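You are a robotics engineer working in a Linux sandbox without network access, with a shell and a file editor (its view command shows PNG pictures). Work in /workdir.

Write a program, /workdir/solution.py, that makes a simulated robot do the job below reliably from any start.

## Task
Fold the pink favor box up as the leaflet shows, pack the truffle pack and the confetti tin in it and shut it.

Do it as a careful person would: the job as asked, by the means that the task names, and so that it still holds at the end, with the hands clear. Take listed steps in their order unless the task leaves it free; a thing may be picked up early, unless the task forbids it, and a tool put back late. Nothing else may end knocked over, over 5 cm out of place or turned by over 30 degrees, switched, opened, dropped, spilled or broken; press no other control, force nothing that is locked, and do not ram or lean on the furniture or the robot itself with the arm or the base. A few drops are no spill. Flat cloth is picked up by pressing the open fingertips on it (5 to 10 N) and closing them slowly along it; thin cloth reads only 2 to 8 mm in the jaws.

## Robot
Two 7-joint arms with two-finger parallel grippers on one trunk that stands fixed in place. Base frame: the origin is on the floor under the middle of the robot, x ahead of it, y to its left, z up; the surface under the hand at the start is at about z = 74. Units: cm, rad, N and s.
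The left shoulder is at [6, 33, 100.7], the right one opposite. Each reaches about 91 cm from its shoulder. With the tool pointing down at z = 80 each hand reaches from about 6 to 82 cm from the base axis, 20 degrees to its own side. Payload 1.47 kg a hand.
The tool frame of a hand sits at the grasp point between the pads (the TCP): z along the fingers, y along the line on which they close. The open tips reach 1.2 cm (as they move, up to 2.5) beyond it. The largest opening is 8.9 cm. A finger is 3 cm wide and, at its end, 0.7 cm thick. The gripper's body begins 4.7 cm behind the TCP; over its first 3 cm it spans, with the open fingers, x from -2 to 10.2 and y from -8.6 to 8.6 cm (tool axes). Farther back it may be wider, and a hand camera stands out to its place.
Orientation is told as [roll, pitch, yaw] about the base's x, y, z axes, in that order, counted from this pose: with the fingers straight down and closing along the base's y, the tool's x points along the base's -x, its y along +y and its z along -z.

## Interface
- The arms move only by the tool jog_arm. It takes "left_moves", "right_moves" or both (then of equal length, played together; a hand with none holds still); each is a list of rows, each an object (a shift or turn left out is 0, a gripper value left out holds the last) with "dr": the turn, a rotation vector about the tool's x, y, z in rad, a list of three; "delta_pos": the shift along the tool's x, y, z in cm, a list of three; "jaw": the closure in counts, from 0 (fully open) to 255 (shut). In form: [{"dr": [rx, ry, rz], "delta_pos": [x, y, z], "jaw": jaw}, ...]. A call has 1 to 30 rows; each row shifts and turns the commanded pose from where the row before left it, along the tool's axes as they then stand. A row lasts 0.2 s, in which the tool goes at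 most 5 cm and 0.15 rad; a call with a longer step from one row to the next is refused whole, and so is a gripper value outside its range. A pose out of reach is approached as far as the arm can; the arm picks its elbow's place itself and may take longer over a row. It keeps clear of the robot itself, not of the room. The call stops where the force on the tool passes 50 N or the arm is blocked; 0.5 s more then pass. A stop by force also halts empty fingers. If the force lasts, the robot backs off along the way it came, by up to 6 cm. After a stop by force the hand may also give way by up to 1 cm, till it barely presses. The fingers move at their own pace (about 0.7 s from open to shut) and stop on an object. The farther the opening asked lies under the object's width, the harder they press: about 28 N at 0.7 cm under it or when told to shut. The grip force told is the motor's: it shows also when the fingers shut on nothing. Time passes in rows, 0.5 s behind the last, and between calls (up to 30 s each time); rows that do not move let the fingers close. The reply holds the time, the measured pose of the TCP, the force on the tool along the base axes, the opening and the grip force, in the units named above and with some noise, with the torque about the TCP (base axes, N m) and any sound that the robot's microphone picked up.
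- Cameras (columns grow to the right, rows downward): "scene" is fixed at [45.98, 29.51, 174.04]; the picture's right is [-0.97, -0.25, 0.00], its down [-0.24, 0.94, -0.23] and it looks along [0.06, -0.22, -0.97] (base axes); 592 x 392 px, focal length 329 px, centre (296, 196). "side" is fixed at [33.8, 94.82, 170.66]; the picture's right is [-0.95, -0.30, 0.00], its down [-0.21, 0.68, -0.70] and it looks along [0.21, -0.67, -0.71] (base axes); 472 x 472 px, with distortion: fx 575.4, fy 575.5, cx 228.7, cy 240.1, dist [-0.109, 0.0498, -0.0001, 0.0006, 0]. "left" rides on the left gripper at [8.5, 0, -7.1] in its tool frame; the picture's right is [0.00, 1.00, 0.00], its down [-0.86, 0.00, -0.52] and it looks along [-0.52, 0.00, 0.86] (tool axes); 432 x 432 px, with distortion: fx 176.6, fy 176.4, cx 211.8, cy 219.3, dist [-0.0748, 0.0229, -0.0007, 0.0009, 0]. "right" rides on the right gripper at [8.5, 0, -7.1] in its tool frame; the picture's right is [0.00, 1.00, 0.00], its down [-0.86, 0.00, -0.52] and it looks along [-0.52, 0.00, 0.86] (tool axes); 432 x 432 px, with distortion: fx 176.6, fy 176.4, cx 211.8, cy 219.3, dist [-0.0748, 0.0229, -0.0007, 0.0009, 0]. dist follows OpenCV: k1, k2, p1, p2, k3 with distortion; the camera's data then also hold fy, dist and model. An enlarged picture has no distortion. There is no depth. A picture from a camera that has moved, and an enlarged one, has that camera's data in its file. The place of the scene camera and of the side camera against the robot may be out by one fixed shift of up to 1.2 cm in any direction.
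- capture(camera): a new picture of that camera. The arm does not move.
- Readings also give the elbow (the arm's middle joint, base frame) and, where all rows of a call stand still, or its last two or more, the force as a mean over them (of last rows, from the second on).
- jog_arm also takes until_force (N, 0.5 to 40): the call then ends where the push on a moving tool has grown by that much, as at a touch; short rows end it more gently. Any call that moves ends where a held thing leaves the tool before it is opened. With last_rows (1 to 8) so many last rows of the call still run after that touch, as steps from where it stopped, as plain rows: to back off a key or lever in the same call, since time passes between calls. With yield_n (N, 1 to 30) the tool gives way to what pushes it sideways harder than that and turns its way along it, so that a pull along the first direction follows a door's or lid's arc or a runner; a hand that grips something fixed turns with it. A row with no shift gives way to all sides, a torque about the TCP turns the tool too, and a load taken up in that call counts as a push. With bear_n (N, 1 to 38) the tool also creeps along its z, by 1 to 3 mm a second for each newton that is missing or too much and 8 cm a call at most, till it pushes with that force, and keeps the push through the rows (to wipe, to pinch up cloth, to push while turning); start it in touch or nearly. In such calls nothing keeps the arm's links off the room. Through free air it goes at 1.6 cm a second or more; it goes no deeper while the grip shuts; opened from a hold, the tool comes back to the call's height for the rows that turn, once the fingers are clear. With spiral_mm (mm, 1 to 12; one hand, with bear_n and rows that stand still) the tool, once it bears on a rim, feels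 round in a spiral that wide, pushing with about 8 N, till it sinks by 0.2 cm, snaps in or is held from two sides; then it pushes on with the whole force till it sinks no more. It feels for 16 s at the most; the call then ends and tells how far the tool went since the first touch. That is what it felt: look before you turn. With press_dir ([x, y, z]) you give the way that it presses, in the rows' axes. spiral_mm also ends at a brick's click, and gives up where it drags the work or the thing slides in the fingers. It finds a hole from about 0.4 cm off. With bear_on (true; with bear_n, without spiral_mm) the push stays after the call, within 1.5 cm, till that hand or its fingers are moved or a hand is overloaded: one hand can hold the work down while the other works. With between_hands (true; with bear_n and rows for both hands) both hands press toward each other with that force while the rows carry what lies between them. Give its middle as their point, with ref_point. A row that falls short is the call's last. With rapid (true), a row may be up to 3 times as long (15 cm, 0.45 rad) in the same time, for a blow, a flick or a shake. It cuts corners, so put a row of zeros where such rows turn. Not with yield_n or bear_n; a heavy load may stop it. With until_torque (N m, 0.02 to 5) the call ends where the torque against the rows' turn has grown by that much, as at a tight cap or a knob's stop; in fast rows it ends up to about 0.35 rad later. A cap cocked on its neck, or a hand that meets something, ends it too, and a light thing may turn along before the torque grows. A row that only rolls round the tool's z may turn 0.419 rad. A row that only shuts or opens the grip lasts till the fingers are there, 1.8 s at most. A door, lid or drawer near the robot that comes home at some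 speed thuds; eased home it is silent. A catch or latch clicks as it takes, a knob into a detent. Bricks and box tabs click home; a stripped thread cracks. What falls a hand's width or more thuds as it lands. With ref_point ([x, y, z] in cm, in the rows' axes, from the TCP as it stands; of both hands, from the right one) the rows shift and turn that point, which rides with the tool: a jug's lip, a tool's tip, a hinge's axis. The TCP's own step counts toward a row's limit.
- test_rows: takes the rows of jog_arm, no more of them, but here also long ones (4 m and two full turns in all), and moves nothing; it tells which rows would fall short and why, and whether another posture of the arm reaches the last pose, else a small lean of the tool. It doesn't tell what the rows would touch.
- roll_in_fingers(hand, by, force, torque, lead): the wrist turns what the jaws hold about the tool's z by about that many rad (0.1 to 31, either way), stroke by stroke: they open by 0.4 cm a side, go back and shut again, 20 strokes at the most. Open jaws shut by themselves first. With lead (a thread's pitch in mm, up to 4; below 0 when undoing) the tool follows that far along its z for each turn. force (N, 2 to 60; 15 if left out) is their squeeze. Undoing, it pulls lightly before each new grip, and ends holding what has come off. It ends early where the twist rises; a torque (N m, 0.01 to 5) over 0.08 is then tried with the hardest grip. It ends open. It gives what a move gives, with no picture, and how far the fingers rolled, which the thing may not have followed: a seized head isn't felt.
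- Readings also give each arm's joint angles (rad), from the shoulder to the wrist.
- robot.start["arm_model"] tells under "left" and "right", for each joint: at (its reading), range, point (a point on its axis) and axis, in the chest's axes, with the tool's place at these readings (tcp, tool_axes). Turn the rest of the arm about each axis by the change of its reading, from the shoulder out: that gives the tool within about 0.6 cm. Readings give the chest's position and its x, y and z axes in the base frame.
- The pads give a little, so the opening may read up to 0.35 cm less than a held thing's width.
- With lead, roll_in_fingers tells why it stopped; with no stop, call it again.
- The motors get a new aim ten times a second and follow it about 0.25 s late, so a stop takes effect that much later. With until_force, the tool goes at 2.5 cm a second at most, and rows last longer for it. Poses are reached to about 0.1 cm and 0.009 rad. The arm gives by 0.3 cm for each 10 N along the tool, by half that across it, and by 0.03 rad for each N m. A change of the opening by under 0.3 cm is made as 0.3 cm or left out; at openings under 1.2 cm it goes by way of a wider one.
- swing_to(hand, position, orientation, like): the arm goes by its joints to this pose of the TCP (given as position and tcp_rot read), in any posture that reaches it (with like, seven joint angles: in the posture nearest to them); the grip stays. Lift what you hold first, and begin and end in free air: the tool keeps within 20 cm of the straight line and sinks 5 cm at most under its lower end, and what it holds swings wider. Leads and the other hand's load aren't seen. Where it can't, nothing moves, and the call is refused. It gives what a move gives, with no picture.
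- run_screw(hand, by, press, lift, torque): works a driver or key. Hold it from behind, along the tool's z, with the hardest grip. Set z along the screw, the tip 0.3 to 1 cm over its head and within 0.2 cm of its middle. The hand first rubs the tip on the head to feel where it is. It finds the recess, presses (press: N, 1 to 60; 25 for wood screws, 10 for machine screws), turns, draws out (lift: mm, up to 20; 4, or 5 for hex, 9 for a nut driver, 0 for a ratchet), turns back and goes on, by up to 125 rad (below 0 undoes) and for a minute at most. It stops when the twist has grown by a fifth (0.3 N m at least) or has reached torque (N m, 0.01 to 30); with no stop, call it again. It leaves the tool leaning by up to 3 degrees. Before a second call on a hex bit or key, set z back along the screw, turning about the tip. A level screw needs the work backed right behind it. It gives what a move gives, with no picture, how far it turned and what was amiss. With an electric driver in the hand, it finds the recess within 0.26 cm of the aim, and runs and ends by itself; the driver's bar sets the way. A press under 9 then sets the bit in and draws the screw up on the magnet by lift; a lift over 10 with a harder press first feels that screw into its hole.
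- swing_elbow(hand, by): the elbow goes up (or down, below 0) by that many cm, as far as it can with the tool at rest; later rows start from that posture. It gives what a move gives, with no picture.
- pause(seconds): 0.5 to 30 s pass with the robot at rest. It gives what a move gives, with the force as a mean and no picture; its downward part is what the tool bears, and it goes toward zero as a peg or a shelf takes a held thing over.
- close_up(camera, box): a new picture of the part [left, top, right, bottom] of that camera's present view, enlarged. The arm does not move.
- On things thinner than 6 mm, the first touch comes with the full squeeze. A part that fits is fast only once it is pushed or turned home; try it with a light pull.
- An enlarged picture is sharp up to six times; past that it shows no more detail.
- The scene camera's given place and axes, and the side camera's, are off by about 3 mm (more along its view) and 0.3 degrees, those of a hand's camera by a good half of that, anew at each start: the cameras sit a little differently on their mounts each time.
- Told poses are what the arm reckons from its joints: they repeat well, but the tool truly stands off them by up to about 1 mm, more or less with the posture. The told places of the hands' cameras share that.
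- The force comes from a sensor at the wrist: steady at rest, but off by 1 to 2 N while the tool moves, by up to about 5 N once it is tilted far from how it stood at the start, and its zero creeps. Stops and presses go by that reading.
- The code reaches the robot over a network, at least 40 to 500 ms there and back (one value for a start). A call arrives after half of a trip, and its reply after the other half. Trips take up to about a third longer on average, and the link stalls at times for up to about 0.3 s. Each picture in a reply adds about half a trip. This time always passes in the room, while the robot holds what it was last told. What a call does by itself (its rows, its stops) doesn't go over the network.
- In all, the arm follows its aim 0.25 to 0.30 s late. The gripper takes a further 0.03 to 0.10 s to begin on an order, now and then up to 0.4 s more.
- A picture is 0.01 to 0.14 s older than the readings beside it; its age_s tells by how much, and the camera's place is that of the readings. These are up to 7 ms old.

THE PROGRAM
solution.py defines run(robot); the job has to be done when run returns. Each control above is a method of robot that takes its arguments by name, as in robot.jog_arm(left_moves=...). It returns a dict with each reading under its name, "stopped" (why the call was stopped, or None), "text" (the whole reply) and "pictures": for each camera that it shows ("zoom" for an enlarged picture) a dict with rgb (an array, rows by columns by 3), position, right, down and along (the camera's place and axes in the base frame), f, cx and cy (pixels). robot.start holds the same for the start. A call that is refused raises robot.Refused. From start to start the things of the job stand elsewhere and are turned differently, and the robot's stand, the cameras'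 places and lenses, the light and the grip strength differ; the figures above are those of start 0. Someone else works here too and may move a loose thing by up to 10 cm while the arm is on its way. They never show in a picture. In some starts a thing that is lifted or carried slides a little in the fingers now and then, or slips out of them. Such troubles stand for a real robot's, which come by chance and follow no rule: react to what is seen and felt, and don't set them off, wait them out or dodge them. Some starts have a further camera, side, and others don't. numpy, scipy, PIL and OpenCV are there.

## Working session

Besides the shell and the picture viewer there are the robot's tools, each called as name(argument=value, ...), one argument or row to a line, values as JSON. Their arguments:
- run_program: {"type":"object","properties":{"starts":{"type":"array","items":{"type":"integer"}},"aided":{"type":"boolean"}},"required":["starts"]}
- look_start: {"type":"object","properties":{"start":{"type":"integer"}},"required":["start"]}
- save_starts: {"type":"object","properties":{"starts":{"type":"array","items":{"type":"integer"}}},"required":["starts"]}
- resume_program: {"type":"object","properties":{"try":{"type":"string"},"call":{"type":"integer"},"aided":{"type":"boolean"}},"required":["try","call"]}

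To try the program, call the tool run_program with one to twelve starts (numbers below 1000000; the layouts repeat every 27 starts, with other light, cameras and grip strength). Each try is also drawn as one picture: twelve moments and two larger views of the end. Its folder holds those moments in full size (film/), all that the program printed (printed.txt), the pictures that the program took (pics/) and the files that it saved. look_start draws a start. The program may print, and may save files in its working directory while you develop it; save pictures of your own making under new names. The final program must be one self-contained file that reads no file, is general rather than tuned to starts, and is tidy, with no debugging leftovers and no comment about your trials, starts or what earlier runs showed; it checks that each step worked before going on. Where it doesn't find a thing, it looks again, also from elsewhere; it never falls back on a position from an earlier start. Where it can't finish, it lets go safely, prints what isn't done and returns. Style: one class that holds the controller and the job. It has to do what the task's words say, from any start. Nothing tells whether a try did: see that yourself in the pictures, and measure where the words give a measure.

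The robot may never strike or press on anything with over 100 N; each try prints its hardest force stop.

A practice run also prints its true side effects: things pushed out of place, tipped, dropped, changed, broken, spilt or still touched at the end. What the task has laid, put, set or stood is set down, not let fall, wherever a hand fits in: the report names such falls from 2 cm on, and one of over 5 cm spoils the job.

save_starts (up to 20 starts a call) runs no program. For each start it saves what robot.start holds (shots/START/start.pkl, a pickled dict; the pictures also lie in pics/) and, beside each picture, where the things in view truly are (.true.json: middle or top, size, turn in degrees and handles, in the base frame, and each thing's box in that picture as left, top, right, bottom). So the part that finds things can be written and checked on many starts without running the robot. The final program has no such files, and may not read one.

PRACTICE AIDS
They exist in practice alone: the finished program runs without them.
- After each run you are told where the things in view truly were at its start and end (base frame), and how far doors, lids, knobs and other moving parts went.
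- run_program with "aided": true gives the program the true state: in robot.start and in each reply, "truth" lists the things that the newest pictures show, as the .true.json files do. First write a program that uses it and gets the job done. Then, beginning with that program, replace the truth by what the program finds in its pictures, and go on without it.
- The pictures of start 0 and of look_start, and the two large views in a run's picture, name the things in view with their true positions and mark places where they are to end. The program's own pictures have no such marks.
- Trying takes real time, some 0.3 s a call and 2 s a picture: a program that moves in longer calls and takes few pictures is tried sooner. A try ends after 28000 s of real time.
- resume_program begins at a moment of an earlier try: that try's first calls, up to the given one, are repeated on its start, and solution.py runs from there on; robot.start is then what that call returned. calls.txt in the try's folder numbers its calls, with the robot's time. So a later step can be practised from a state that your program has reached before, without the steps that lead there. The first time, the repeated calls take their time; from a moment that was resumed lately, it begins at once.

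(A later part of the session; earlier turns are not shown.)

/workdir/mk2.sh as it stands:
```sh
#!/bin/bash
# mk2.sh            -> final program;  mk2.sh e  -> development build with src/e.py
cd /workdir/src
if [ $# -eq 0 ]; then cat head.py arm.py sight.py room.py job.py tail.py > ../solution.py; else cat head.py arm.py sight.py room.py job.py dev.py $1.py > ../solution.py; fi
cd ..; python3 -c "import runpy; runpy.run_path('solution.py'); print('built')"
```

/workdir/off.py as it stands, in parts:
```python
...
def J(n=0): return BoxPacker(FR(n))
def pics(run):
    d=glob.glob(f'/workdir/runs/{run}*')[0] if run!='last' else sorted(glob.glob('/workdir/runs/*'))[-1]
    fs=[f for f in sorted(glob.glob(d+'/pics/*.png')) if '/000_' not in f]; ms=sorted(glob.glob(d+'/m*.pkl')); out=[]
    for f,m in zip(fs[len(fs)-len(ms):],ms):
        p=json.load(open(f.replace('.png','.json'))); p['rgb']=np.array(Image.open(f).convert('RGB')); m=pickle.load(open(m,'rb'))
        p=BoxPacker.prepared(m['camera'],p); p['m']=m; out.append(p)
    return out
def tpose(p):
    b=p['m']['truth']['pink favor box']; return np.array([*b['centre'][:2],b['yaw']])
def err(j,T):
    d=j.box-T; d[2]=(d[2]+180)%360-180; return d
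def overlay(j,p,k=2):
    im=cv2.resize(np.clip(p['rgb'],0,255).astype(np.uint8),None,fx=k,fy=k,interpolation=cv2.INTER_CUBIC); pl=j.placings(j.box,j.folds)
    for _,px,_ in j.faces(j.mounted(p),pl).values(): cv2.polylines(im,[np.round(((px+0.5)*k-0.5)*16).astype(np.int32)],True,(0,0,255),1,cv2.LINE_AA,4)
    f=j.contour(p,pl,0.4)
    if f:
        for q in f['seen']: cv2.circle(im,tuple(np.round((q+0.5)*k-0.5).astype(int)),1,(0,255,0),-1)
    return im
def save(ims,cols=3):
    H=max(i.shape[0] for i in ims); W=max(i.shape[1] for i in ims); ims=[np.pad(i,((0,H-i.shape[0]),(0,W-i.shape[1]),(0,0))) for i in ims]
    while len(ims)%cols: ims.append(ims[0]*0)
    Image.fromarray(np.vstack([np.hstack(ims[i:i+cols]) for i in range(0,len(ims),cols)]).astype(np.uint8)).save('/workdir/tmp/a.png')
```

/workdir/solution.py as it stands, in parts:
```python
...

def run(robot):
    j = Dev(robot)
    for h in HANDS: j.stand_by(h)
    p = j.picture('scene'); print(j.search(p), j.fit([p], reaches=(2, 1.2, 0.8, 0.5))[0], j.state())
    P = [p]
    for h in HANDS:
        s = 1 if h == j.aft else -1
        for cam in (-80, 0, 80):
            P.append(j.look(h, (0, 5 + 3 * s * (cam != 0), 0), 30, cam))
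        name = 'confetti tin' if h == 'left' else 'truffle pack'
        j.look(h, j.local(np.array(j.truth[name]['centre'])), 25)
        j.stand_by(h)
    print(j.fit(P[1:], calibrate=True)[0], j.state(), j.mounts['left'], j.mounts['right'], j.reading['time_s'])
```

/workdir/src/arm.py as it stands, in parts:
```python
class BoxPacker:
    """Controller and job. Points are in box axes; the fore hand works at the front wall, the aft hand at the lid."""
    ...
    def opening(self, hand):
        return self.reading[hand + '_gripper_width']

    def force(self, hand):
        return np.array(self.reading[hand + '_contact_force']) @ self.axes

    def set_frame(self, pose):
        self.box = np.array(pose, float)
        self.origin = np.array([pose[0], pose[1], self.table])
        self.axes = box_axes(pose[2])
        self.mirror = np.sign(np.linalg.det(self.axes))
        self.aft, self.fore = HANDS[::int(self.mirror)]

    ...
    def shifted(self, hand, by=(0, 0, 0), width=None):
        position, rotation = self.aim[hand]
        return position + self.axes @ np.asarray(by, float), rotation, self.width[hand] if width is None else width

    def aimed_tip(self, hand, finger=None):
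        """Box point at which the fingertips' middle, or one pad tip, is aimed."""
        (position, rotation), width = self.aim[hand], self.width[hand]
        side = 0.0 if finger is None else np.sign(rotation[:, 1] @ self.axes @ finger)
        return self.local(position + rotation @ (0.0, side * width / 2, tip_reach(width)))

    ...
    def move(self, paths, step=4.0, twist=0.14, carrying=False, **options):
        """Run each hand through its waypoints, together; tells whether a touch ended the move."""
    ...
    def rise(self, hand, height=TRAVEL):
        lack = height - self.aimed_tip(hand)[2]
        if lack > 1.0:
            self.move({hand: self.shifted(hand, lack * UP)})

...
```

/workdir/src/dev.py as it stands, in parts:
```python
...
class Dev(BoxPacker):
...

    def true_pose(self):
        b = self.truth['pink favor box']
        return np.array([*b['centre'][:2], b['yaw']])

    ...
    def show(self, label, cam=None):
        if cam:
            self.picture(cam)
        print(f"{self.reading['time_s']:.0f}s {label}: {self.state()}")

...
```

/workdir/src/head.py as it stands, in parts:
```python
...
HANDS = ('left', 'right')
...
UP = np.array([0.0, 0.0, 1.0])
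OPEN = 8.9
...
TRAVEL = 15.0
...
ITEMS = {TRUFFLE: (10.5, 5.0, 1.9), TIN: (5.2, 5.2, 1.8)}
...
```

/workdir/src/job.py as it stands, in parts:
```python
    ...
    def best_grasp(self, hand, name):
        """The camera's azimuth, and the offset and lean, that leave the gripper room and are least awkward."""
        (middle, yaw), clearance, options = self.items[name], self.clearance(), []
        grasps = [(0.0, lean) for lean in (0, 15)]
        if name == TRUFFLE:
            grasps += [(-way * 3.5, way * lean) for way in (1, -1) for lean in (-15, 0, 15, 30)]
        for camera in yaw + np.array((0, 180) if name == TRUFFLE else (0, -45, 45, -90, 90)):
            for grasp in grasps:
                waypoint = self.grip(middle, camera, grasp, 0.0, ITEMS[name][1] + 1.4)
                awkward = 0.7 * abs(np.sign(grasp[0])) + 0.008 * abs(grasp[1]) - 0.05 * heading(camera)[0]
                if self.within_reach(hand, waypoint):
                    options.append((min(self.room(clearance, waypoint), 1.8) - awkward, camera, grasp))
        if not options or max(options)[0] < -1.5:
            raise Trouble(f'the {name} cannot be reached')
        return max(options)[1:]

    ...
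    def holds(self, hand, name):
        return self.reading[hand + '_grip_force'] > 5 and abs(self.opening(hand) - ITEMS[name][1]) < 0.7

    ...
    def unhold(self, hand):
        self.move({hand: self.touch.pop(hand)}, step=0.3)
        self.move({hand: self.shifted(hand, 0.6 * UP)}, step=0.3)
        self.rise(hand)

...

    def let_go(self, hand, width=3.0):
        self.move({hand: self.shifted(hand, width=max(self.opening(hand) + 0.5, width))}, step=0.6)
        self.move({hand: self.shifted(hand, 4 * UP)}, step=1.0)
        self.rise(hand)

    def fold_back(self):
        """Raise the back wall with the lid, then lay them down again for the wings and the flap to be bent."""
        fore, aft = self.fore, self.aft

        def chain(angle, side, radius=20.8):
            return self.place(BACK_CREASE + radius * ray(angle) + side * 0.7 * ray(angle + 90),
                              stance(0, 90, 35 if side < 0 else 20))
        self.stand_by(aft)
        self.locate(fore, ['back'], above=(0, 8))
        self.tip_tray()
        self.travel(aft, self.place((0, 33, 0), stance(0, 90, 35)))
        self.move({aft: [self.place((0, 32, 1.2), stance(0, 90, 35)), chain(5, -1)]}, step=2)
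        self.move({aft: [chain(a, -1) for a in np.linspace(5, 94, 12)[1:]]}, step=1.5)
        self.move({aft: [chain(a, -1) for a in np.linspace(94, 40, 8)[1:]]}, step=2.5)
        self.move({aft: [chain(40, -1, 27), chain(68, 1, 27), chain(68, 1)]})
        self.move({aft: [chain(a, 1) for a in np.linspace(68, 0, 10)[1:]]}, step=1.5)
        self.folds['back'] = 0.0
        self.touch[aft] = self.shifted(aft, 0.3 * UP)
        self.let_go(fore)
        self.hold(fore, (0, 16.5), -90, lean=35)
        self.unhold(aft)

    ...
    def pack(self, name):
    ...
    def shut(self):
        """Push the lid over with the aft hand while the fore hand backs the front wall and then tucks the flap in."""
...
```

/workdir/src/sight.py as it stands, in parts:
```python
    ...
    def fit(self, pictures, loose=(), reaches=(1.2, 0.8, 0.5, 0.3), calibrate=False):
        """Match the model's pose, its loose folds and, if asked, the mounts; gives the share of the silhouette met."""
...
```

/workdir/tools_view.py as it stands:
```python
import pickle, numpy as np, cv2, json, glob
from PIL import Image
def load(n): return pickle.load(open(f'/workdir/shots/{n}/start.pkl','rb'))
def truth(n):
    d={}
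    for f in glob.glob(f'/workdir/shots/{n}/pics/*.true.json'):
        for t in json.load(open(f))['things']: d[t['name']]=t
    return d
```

```bash
cd /workdir && python3 - <<'E'
s=open('src/job.py').read()
a=s.index("    def let_go(self"); b=s.index("    def fold_back(self")
s=s[:a]+s[b:]
s=s.replace("0.008 * abs(grasp[1])","0.008 * abs(grasp[1] - 12)")
s+='''
    # The job

    def let_go(self, hand):
        """Set down or loosen what the hand has, draw it back along its fingers and take it up."""
        if hand in self.touch:
            return self.unhold(hand)
        if any(self.holds(hand, name) for name in ITEMS):
            self.move({hand: self.shifted(hand, -self.aimed_tip(hand)[2] * UP)}, step=0.4, until_force=3)
        if self.reading[hand + '_grip_force'] > 5 and self.opening(hand) > 0.2:
            self.move({hand: self.shifted(hand, width=min(self.opening(hand) + 1.6, OPEN))}, step=0.6)
        if self.aimed_tip(hand)[2] < TRAVEL - 1:
            self.move({hand: self.shifted(hand, -5 * self.aim[hand][1][:, 2] @ self.axes)}, step=1.0)
            self.rise(hand)

    def attempt(self, action, *arguments):
        try:
            action(*arguments)
            return True
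        except (Trouble, self.robot.Refused) as trouble:
            print('Trouble:', trouble)
            return False

    def steps(self):
        return [('laying the blank out', self.lay_out), ('the sides', self.fold_sides), ('the ears', self.fold_ears),
                ('the front wall', self.fold_front), ('its tabs', self.lock_front),
                ('the back wall, wings and flap', self.fold_lid),
                *((f'packing the {name}', lambda name=name: self.pack(name)) for name in ITEMS), ('shutting', self.shut)]

    def run(self):
        steps = self.steps()
        for index, (_, step) in enumerate(steps):
            for _ in range(4):
                if self.attempt(step):
                    break
                for hand in sorted(HANDS, key=self.touch.__contains__):
                    self.attempt(self.let_go, hand)
            else:
                print('Not done:', '; '.join(text for text, _ in steps[index:]))
                return
        print('The box is folded, packed and shut.')
'''
open('src/job.py','w').write(s)
open('src/tail.py','w').write('''

def run(robot):
    BoxPacker(robot).run()
''')
s=open('src/dev.py').read()
s=s.replace('''    def true_pose(self):''','''    def fit(self, *a, **k):
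        self.met = super().fit(*a, **k)
        return self.met

    def locate(self, hand, loose=(), *a, **k):
        n = self.count
        p = super().locate(hand, loose, *a, **k)
        self.show(f"see#{self.count - 1}{'!' * (self.count - n - 1)} {self.met:.2f} " + ' '.join(f"{''.join(w[0] for w in x.split()).upper()}={self.folds[x]:.0f}" for x in loose))
        return p

    def take(self, hand, name, camera, grasp, *a):
        print(f"   take {name[:3]} at {self.items[name][0]} true {self.truth.get(name, {}).get('centre')} cam {camera:.0f} {grasp}")
        return super().take(hand, name, camera, grasp, *a)

    def insist(self, hand, waypoint):
        super().insist(hand, waypoint)
        self.show(f'peak F {np.round(self.force(hand))}', hand if 'pink favor box' in self.truth else None)

    def calibrate(self):
        super().calibrate()
        self.show(f'calibrated {self.met:.2f} pose {self.box} edge {self.edge} end {self.end}')

    def steps(self):
        def logged(text, step):
            def go():
                import pickle
                pickle.dump({k: getattr(self, k) for k in ('box', 'folds', 'mounts', 'items', 'edge', 'end', 'bare', 'clicks', 'width', 'arms', 'chest')}, open('s_%s.pkl' % text.split()[-1], 'wb'))
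                print(f"{self.reading['time_s']:.0f}s == {text}")
                step()
            return go
        return [(t, logged(t, s)) for t, s in super().steps()][self.part]

    part = slice(None)

    def true_pose(self):''')
open('src/dev.py','w').write(s)
E
cat > src/e.py <<'E'


def run(robot):
    j = Dev(robot); j.part = slice(0, 1); j.run()
E
./mk2.sh e
```

```text
built
```

run_program(
  starts=[21,9,24],
  aided=true,
)

```text
start 21: the program ran to its end; ended at 157 s after 97 calls; force stops 0; side effects: none; picture: runs/051_start21/film.png
truly, at the start (base frame, cm): pink favor box middle [59.7, -9.5, 74.1], turned 4.0 degrees; truffle pack middle [51.0, -34.3, 74.9], turned -26.0 degrees; pink favor box inside top [59.6, -9.4, 74.3], turned 4.0 degrees; confetti tin middle [56.1, 27.1, 74.9], turned 65.0 degrees; pink favor box left lid wing middle [48.0, 8.5, 74.1], turned to 0.0 degrees (shut 90.0, open 0.0); pink favor box lid flap middle [57.6, 17.4, 74.1], turned to -0.0 degrees (shut 90.0, open 0.0); pink favor box lid middle [58.3, 8.9, 74.1], turned to -0.0 degrees (shut 90.0, open 0.0); pink favor box left front ear middle [48.9, -19.6, 74.1], turned to -0.0 degrees (shut 90.0, open 0.0); pink favor box left back ear middle [47.5, -1.2, 74.1], turned to 0.0 degrees (shut 90.0, open 0.0); pink favor box left side middle [48.2, -10.4, 74.1], turned to -0.0 degrees (shut 90.0, open 0.0); pink favor box back wall middle [58.9, 0.0, 74.1], turned to -0.0 degrees (shut 90.0, open 0.0); pink favor box front wall middle [60.4, -19.0, 74.1], turned to -0.0 degrees (shut 90.0, open 0.0); pink favor box wall top middle [60.6, -22.2, 74.1], turned to -0.0 degrees (shut 90.0, open 0.0); pink favor box inner wall middle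 [60.8, -25.3, 74.1], turned to -0.0 degrees (shut 90.0, open 0.0); pink favor box right lid wing middle [68.5, 10.0, 74.1], turned to 0.0 degrees (shut 90.0, open 0.0); coupe glass middle [54.1, -46.7, 78.4], turned -90.0 degrees
truly, at the end (base frame, cm): pink favor box middle [55.5, -0.7, 74.2], turned 0.0 degrees; truffle pack middle [51.0, -34.3, 74.9], turned -26.0 degrees; pink favor box inside top [55.5, -0.5, 74.3], turned 0.0 degrees; confetti tin middle [70.4, 30.8, 74.9], turned 65.0 degrees; pink favor box front wall middle [55.6, -10.2, 74.2], turned to -0.0 degrees (shut 90.0, open 0.0); pink favor box wall top middle [55.6, -13.4, 74.2], turned to 0.1 degrees (shut 90.0, open 0.0); pink favor box left side middle [44.0, -0.7, 74.2], turned to 0.0 degrees (shut 90.0, open 0.0); pink favor box left front ear middle [44.1, -10.0, 74.2], turned to 0.0 degrees (shut 90.0, open 0.0); pink favor box inner wall middle [55.6, -16.5, 74.2], turned to -0.0 degrees (shut 90.0, open 0.0); pink favor box back wall middle [55.4, 8.9, 74.2], turned to -0.0 degrees (shut 90.0, open 0.0); pink favor box right side middle [67.0, -0.6, 74.2], turned to 0.0 degrees (shut 90.0, open 0.0); pink favor box right front ear middle [67.1, -9.8, 74.2], turned to 0.0 degrees (shut 90.0, open 0.0); pink favor box left back ear middle [43.9, 8.5, 74.2], turned to 0.0 degrees (shut 90.0, open 0.0); pink favor box right back ear middle [66.9, 8.7, 74.2], turned to 0.0 degrees (shut 90.0, open 0.0); pink favor box lid middle [55.4, 17.9, 74.1], turned to 0.0 degrees (shut 90.0, open 0.0); pink favor box left lid wing middle [45.1, 18.1, 74.2], turned to 0.0 degrees (shut 90.0, open 0.0)
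truly, parts that move: pink favor box left lid wing turns from 90 (shut) to 0 (open) degrees: 0 at the start, 0 to 0 on the way, 0 at the end; pink favor box lid flap turns from 90 (shut) to 0 (open) degrees: -0 at the start, -0 to -0 on the way, 0 at the end; pink favor box lid turns from 90 (shut) to 0 (open) degrees: -0 at the start, -0 to -0 on the way, 0 at the end; pink favor box left front ear turns from 90 (shut) to 0 (open) degrees: -0 at the start, -0 to -0 on the way, 0 at the end; pink favor box left back ear turns from 90 (shut) to 0 (open) degrees: 0 at the start, 0 to 0 on the way, 0 at the end; pink favor box left side turns from 90 (shut) to 0 (open) degrees: -0 at the start, -0 to -0 on the way, 0 at the end; pink favor box back wall turns from 90 (shut) to 0 (open) degrees: -0 at the start, -0 to -0 on the way, -0 at the end; pink favor box front wall turns from 90 (shut) to 0 (open) degrees: -0 at the start, -0 to -0 on the way, -0 at the end
0s == laying the blank out
12s see#1 0.84 :  err [-0.03  0.03  0.15] tilt 0
   take con at [56.07 27.18] true [56.1, 27.1, 74.9] cam 0 (0.0, 15)
58s see#6 1.00 :  err [ 0.08 -0.18  0.33] tilt 0
87s see#7 0.76 :  err [0.01 0.24 0.1 ] tilt 0
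   take con at [67.89 29.14] true [68.0, 29.1, 74.9] cam 0 (0.0, 15)
Trouble: the confetti tin has moved
100s == laying the blank out
109s see#11 0.73 :  err [-0.01  0.25  0.1 ] tilt 0
157s calibrated 0.97 pose [55.5  -0.76  0.28] edge 38.5 end 34.5:  err [-0.   -0.06  0.28] tilt 0
The box is folded, packed and shut.

start 9: the program ran to its end; ended at 78 s after 54 calls; force stops 0; side effects: none; picture: runs/051_start9/film.png
truly, at the start (base frame, cm): pink favor box middle [52.3, -15.5, 74.1], turned 27.0 degrees; truffle pack middle [49.0, -42.7, 74.9], turned -175.0 degrees; pink favor box inside top [52.2, -15.4, 74.3], turned 27.0 degrees; confetti tin middle [56.6, 19.2, 74.9], turned -23.0 degrees; pink favor box left front ear middle [46.4, -29.0, 74.1], turned to -0.0 degrees (shut 90.0, open 0.0); pink favor box wall top middle [58.2, -26.8, 74.1], turned to -0.0 degrees (shut 90.0, open 0.0); pink favor box inner wall middle [59.6, -29.6, 74.1], turned to -0.0 degrees (shut 90.0, open 0.0); pink favor box front wall middle [56.7, -24.0, 74.1], turned to -0.0 degrees (shut 90.0, open 0.0); pink favor box left side middle [42.1, -20.8, 74.1], turned to -0.0 degrees (shut 90.0, open 0.0); coupe glass middle [54.1, -51.7, 78.4], turned -90.0 degrees; pink favor box lid flap middle [39.9, 8.5, 74.1], turned to -0.0 degrees (shut 90.0, open 0.0); pink favor box right lid wing middle [52.9, 5.9, 74.1], turned to 0.0 degrees (shut 90.0, open 0.0); pink favor box lid middle [43.8, 0.9, 74.1], turned to -0.0 degrees (shut 90.0, open 0.0); pink favor box left lid wing middle [34.5, -3.5, 74.1], turned to 0.0 degrees (shut 90.0, open 0.0); pink favor box left back ear middle [37.9, -12.6, 74.1], turned to 0.0 degrees (shut 90.0, open 0.0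); pink favor box back wall middle [48.0, -7.1, 74.1], turned to -0.0 degrees (shut 90.0, open 0.0)
truly, at the end (base frame, cm): pink favor box middle [52.3, -15.5, 74.1], turned 27.0 degrees; truffle pack middle [49.0, -42.7, 74.9], turned -175.0 degrees; pink favor box inside top [52.2, -15.4, 74.3], turned 27.0 degrees; confetti tin middle [56.6, 19.2, 74.9], turned -23.0 degrees; pink favor box left side middle [42.1, -20.8, 74.1], turned to -0.0 degrees (shut 90.0, open 0.0); pink favor box left back ear middle [37.9, -12.6, 74.1], turned to 0.0 degrees (shut 90.0, open 0.0); pink favor box back wall middle [48.0, -7.1, 74.1], turned to -0.0 degrees (shut 90.0, open 0.0); pink favor box left front ear middle [46.4, -29.0, 74.1], turned to -0.0 degrees (shut 90.0, open 0.0); pink favor box left lid wing middle [34.5, -3.5, 74.1], turned to 0.0 degrees (shut 90.0, open 0.0); pink favor box front wall middle [56.7, -24.0, 74.1], turned to -0.0 degrees (shut 90.0, open 0.0); pink favor box lid middle [43.8, 0.9, 74.1], turned to -0.0 degrees (shut 90.0, open 0.0); pink favor box wall top middle [58.2, -26.8, 74.1], turned to -0.0 degrees (shut 90.0, open 0.0); pink favor box right side middle [62.6, -10.3, 74.1], turned to -0.0 degrees (shut 90.0, open 0.0); pink favor box right back ear middle [58.3, -2.0, 74.1], turned to 0.0 degrees (shut 90.0, open 0.0); pink favor box inner wall middle [59.6, -29.6, 74.1], turned to -0.0 degrees (shut 90.0, open 0.0); pink favor box lid flap middle [39.9, 8.5, 74.1], turned to -0.0 degrees (shut 90.0, open 0.0)
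truly, parts that move: pink favor box left front ear turns from 90 (shut) to 0 (open) degrees: -0 at the start, -0 to -0 on the way, -0 at the end; pink favor box wall top turns from 90 (shut) to 0 (open) degrees: -0 at the start, -0 to -0 on the way, -0 at the end; pink favor box inner wall turns from 90 (shut) to 0 (open) degrees: -0 at the start, -0 to -0 on the way, -0 at the end; pink favor box front wall turns from 90 (shut) to 0 (open) degrees: -0 at the start, -0 to -0 on the way, -0 at the end; pink favor box left side turns from 90 (shut) to 0 (open) degrees: -0 at the start, -0 to -0 on the way, -0 at the end; pink favor box lid flap turns from 90 (shut) to 0 (open) degrees: -0 at the start, -0 to -0 on the way, -0 at the end; pink favor box right lid wing turns from 90 (shut) to 0 (open) degrees: 0 at the start, 0 to 0 on the way, 0 at the end; pink favor box lid turns from 90 (shut) to 0 (open) degrees: -0 at the start, -0 to -0 on the way, -0 at the end
0s == laying the blank out
Trouble: the box does not look as it should
23s == laying the blank out
Trouble: the box does not look as it should
41s == laying the blank out
Trouble: the box does not look as it should
59s == laying the blank out
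Trouble: the box does not look as it should
Not done: laying the blank out

start 24: the program ran to its end; ended at 182 s after 112 calls; force stops 0; side effects: none; picture: runs/051_start24/film.png
truly, at the start (base frame, cm): pink favor box middle [62.0, -5.1, 74.1], turned 7.0 degrees; truffle pack middle [70.7, -26.8, 74.9], turned 14.0 degrees; pink favor box inside top [62.0, -4.9, 74.3], turned 7.0 degrees; confetti tin middle [53.6, 30.2, 74.9], turned 70.0 degrees; pink favor box left lid wing middle [49.4, 12.3, 74.1], turned to 0.0 degrees (shut 90.0, open 0.0); pink favor box left back ear middle [49.4, 2.7, 74.1], turned to 0.0 degrees (shut 90.0, open 0.0); pink favor box lid middle [59.7, 13.3, 74.1], turned to -0.0 degrees (shut 90.0, open 0.0); pink favor box lid flap middle [58.6, 21.7, 74.1], turned to -0.0 degrees (shut 90.0, open 0.0); pink favor box left front ear middle [51.7, -15.7, 74.1], turned to -0.0 degrees (shut 90.0, open 0.0); pink favor box back wall middle [60.8, 4.3, 74.1], turned to -0.0 degrees (shut 90.0, open 0.0); pink favor box left side middle [50.5, -6.5, 74.1], turned to -0.0 degrees (shut 90.0, open 0.0); coupe glass middle [59.0, -36.6, 78.4], turned -90.0 degrees; pink favor box wall top middle [63.5, -17.7, 74.1], turned to -0.0 degrees (shut 90.0, open 0.0); pink favor box front wall middle [63.2, -14.6, 74.1], turned to -0.0 degrees (shut 90.0, open 0.0); pink favor box inner wall middle [63.9, -20.8, 74.1], turned to -0.0 degrees (shut 90.0, open 0.0); pink favor box right lid wing middle [69.9, 14.8, 74.1], turned to 0.0 degrees (shut 90.0, open 0.0)
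truly, at the end (base frame, cm): pink favor box middle [52.6, 0.0, 74.2], turned 0.0 degrees; truffle pack middle [80.1, -23.0, 74.9], turned 0.0 degrees; pink favor box inside top [52.6, 0.2, 74.3], turned 0.0 degrees; confetti tin middle [61.0, 38.1, 74.9], turned 70.0 degrees; pink favor box front wall middle [52.6, -9.5, 74.2], turned to -0.0 degrees (shut 90.0, open 0.0); pink favor box wall top middle [52.6, -12.7, 74.2], turned to 0.1 degrees (shut 90.0, open 0.0); pink favor box left side middle [41.1, 0.0, 74.2], turned to 0.0 degrees (shut 90.0, open 0.0); pink favor box left front ear middle [41.1, -9.3, 74.2], turned to 0.0 degrees (shut 90.0, open 0.0); pink favor box inner wall middle [52.6, -15.9, 74.2], turned to -0.0 degrees (shut 90.0, open 0.0); pink favor box back wall middle [52.6, 9.5, 74.2], turned to -0.0 degrees (shut 90.0, open 0.0); pink favor box right side middle [64.1, 0.0, 74.2], turned to 0.0 degrees (shut 90.0, open 0.0); pink favor box right front ear middle [64.1, -9.3, 74.2], turned to 0.0 degrees (shut 90.0, open 0.0); pink favor box left back ear middle [41.1, 9.3, 74.2], turned to 0.0 degrees (shut 90.0, open 0.0); pink favor box right back ear middle [64.1, 9.3, 74.2], turned to 0.0 degrees (shut 90.0, open 0.0); pink favor box lid middle [52.6, 18.5, 74.1], turned to 0.0 degrees (shut 90.0, open 0.0); pink favor box left lid wing middle [42.3, 18.8, 74.2], turned to 0.1 degrees (shut 90.0, open 0.0)
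truly, parts that move: pink favor box left lid wing turns from 90 (shut) to 0 (open) degrees: 0 at the start, 0 to 0.1 on the way, 0.1 at the end; pink favor box left back ear turns from 90 (shut) to 0 (open) degrees: 0 at the start, 0 to 0 on the way, 0 at the end; pink favor box lid turns from 90 (shut) to 0 (open) degrees: -0 at the start, -0 to -0 on the way, 0 at the end; pink favor box lid flap turns from 90 (shut) to 0 (open) degrees: -0 at the start, -0 to -0 on the way, 0 at the end; pink favor box left front ear turns from 90 (shut) to 0 (open) degrees: -0 at the start, -0 to -0 on the way, 0 at the end; pink favor box back wall turns from 90 (shut) to 0 (open) degrees: -0 at the start, -0 to -0 on the way, -0 at the end; pink favor box left side turns from 90 (shut) to 0 (open) degrees: -0 at the start, -0 to -0 on the way, 0 at the end; pink favor box wall top turns from 90 (shut) to 0 (open) degrees: -0 at the start, -0 to 0.1 on the way, 0.1 at the end
0s == laying the blank out
12s see#1 0.65 :  err [-0.17 -0.15 -0.14] tilt 0
   take tru at [ 70.57 -27.11] true [70.7, -26.8, 74.9] cam 14 (-3.5, 15)
   take con at [53.65 30.13] true [53.6, 30.2, 74.9] cam 0 (0.0, 15)
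96s see#8 1.00 :  err [-0.14 -0.34  0.12] tilt 0
124s see#9 0.70 :  err [ 0.08  0.04 -0.19] tilt 0
127s see#10 0.70 :  err [ 0.09  0.07 -0.2 ] tilt 0
152s see#11 0.67 :  err [ 0.12  0.05 -0.08] tilt 0
182s calibrated 0.92 pose [52.6   0.06  0.  ] edge 43.0 end 44.25:  err [-0.    0.06  0.  ] tilt 0
The box is folded, packed and shut.
```

```bash
cd /workdir && cat > t8.py <<'E'
from off import *
ims=[]
for run,i in (('051_start9',1),('051_start24',1)):
    P=pics(run); j=J(); p=P[i]; j.set_frame(tpose(p)); print(j.fit([p]),err(j,tpose(p))); ims.append(overlay(j,p)[30:620,40:830])
save(ims,2)
E
python3 t8.py
```

```text
0.4289544235924933 [ 0.38 -0.18  0.21]
0.6407506702412868 [-0.17 -0.15 -0.14]
```

View /workdir/tmp/a.png

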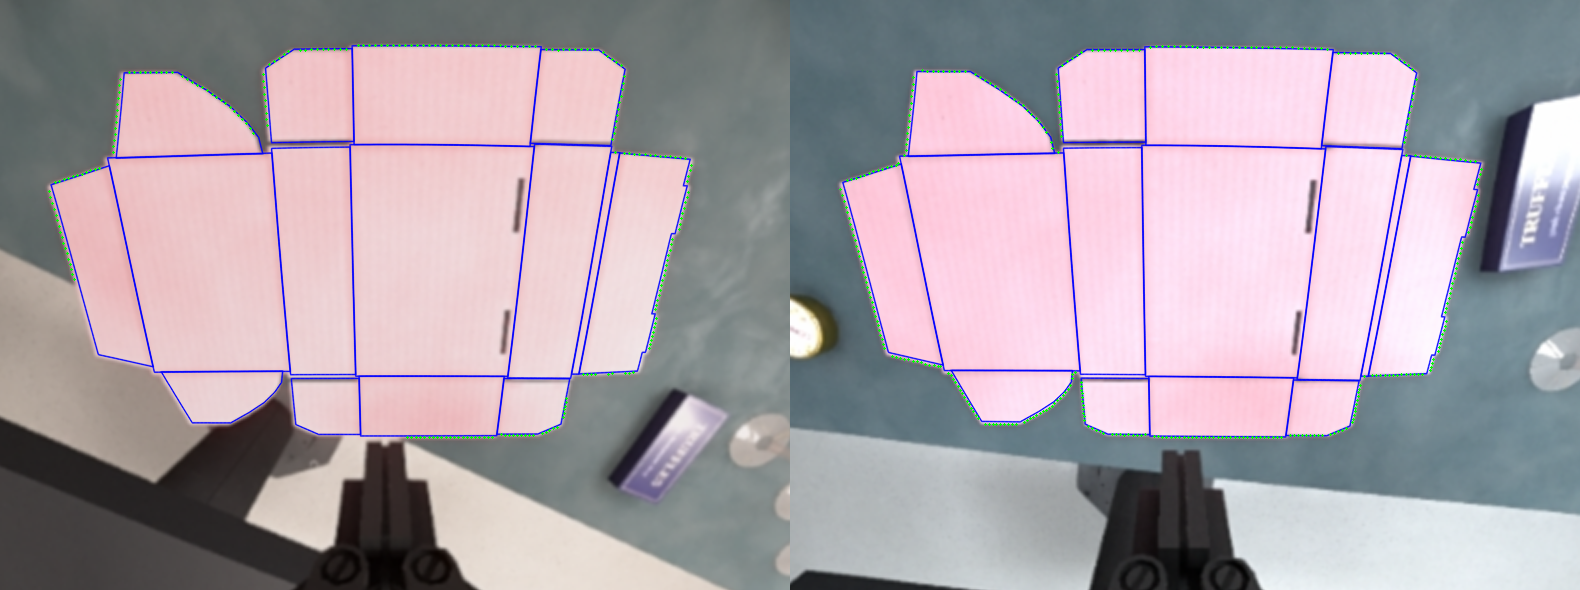

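```bash
cd /workdir; ls; wc -l src/*; cat mk2.sh; cat src/head.py
```

```text
core.py
dev.py
e.py
geo.py
kit.py
lay.py
mk.sh
mk2.sh
mont.py
off.py
ops.py
p.sh
pics
runs
sheet.py
shots
solution.py
src
start0
t1.py
t2.py
t3.py
t4.py
t5.py
t6.py
t7.py
t8.py
tmp
tools_view.py
  212 src/arm.py
   88 src/dev.py
    4 src/e.py
  156 src/head.py
  512 src/job.py
  114 src/room.py
  205 src/sight.py
    4 src/tail.py
 1295 total
#!/bin/bash
# mk2.sh            -> final program;  mk2.sh e  -> development build with src/e.py
cd /workdir/src
if [ $# -eq 0 ]; then cat head.py arm.py sight.py room.py job.py tail.py > ../solution.py; else cat head.py arm.py sight.py room.py job.py dev.py $1.py > ../solution.py; fi
cd ..; python3 -c "import runpy; runpy.run_path('solution.py'); print('built')"
"""Folds the pink favor box, packs the truffle pack and the confetti tin in it and shuts it."""
import re

import cv2
import numpy as np
from scipy import ndimage
from scipy.optimize import least_squares
from scipy.spatial.transform import Rotation as Rot

HANDS = ('left', 'right')
TOOL_DOWN = np.diag([-1.0, 1.0, -1.0])
UP = np.array([0.0, 0.0, 1.0])
OPEN = 8.9
BOARD = 0.15
TRAVEL = 15.0
TALL = 10.0
WRIST = 24.7
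REACH = 69.0
FARTHEST = 56.8

# Corners of the shut gripper in tool axes, counted from its fingertips, and which of them move out with the fingers.
HULL = np.array([(x, side * y, -back) for side in (-1, 0, 1) for xs, y, back in (
    ((-1.6, 1.6), 1.3, 0.5), ((-1.9, 1.9), 4.2, 4.5), ((-1.9, 1.9), 4.2, 6.0), ((-2.5, 3.8), 5.1, 7.2),
    ((-2.5, 3.8), 5.1, 10.0), ((-5.5, 7.5, 10.7), 2.2, 9.0), ((-5.5, 10.7), 2.2, 12.5)) for x in xs])
HULL_SPREAD = np.sign(HULL) * (0, 1, 0) * (HULL[:, 2:] > -7)

# The top view of the table has x down its rows and y along its columns.
MAP_CORNER = np.array([20.0, -70.0])
MAP_SHAPE = (320, 560)
MAP_SCALE = 4

# Length, width and height; the tin is round.
TRUFFLE, TIN = 'truffle pack', 'confetti tin'
ITEMS = {TRUFFLE: (10.5, 5.0, 1.9), TIN: (5.2, 5.2, 1.8)}
SEATS = {TRUFFLE: (0.0, 3.4, 0.0), TIN: (0.0, -2.05, 0.0)}


def blank_panels():
    """Each panel of the flat blank in box axes: its parent, its outline from the crease on, its azimuth from there."""
    def mirrored(half):
        return half + [(-x, y) for x, y in half[::-1]]
    panels = {
        'base': (None, mirrored([(8.65, -6.67), (8.65, 6.64)]), 0),
        'front': ('base', mirrored([(8.8, -6.67), (8.8, -12.38)]), -90),
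        'rim': ('front', mirrored([(8.42, -12.38), (8.42, -13.06)]), -90),
        'inner': ('rim', mirrored([(8.4, -13.06), (8.1, -18.45), (6.4, -18.45), (6.4, -18.75), (3.1, -18.75),
                                   (3.1, -18.45)]), -90),
        'back': ('base', mirrored([(8.5, 6.64), (8.5, 12.33)]), 90),
        'lid': ('back', mirrored([(8.2, 12.33), (8.2, 24.65)]), 90),
        'flap': ('lid', mirrored([(7.7, 24.65), (6.55, 29.5)]), 90)}
    for name, s in (('far', 1), ('near', -1)):
        panels[name + ' side'] = 'base', [(s * 8.65, -6.35), (s * 14.4, -6.35), (s * 14.4, 6.35),
                                          (s * 8.65, 6.35)], 90 - 90 * s
        panels[name + ' wing'] = 'lid', [(s * x, y) for x, y in (
            (8.17, 13), (9.2, 13.2), (10.1, 13.9), (11.1, 15), (12.05, 16.5), (13.1, 18.4), (13.1, 22.1),
            (8.17, 24))], 90 - 90 * s
        for end, e in (('front', -1), ('back', 1)):
            panels[f'{name} {end} ear'] = name + ' side', [(s * x, e * y) for x, y in (
                (8.85, 6.35), (14.25, 6.35), (14.25, 10.25), (13.25, 12.3), (8.85, 12.3))], 90 * e
    return {name: (parent, np.c_[np.array(outline, float), np.full(len(outline), BOARD)], azimuth)
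            for name, (parent, outline, azimuth) in panels.items()}


PANELS = blank_panels()
SIDES, WINGS = ('far side', 'near side'), ('far wing', 'near wing')
BACK_CREASE = np.array([0, 6.64, BOARD])


def turn(axis, degrees):
    return Rot.from_euler(axis, degrees, degrees=True).as_matrix()


def unit(v):
    return v / np.maximum(np.linalg.norm(v, axis=-1, keepdims=True), 1e-9)


def heading(azimuth):
    return np.array([np.cos(np.radians(azimuth)), np.sin(np.radians(azimuth)), 0.0])


def ray(degrees):
    """A direction in the box's YZ plane, counted from Y toward up."""
    return np.roll(heading(degrees), 1)


def stance(camera, toward=0.0, lean=0.0):
    """Fingers down, the camera at one azimuth, the body leant toward another."""
    upright = turn('z', camera) @ np.diag([1.0, -1.0, -1.0])
    return turn('z', toward) @ turn('y', lean) @ turn('z', -toward) @ upright


def tip_reach(width):
    """How far the fingertips stand beyond the TCP at this opening."""
    return np.sqrt(5.5 ** 2 - (width / 2 - 1) ** 2) - 3.02


def box_axes(yaw):
    """X away from the robot and Y toward the lid: mirrored where the lid lies to the right."""
    return turn('z', yaw) @ np.diag([np.sign(np.cos(np.radians(yaw))), 1.0, 1.0])


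def project(picture, points):
    """Pixels of base-frame points, and their depths."""
    x, y, depth = np.moveaxis((points - picture['position']) @ picture['axes'], -1, 0)
    x, y = (np.clip(v / np.maximum(depth, 0.5), -2.5, 2.5) for v in (x, y))
    if picture.get('dist') is not None:
        k1, k2, p1, p2, k3 = picture['dist']
        r = x * x + y * y
        s = 1 + k1 * r + k2 * r * r + k3 * r ** 3
        x, y = x * s + 2 * p1 * x * y + p2 * (r + 2 * x * x), y * s + p1 * (r + 2 * y * y) + 2 * p2 * x * y
    focal = picture['f'], picture.get('fy', picture['f'])
    return np.stack([x, y], -1) * focal + (picture['cx'] - 0.5, picture['cy'] - 0.5), depth


def sample(image, pixels):
    pixels = pixels.astype(np.float32)
    return cv2.remap(image, pixels[..., 0], pixels[..., 1], cv2.INTER_LINEAR, borderValue=(np.nan,) * 3)


def cells(points):
    """Column and row in the top view."""
    return ((np.asarray(points)[..., :2] - MAP_CORNER) * MAP_SCALE)[..., ::-1]


def painted(polygons, shape=MAP_SHAPE):
    mask = np.zeros(shape, np.uint8)
    for polygon in polygons:
        cv2.fillPoly(mask, [np.round(polygon * 16).astype(np.int32)], 1, shift=4)
    return mask


def spaced(mask):
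    """For each cell of the top view, how far off the nearest marked cell lies."""
    return cv2.distanceTransform((~mask).astype(np.uint8), cv2.DIST_L2, 5) / MAP_SCALE


def dense(outline):
    return np.concatenate([np.linspace(a, b, int(np.linalg.norm(b - a) / 0.4) + 1, endpoint=False)
                           for a, b in zip(outline, np.roll(outline, -1, 0))])


def rectangle(left, right, near, far):
    return np.array([(left, near, 0), (right, near, 0), (right, far, 0), (left, far, 0)], float)


def footprint(name, yaw, margin=0.0):
    """An item's outline about its middle."""
    length, width = np.array(ITEMS[name][:2]) / 2 + margin
    if length == width:
        return np.array([width * heading(azimuth) for azimuth in range(0, 360, 10)])
    return rectangle(-length, length, -width, width) @ turn('z', yaw).T


class Trouble(Exception):
    pass
```

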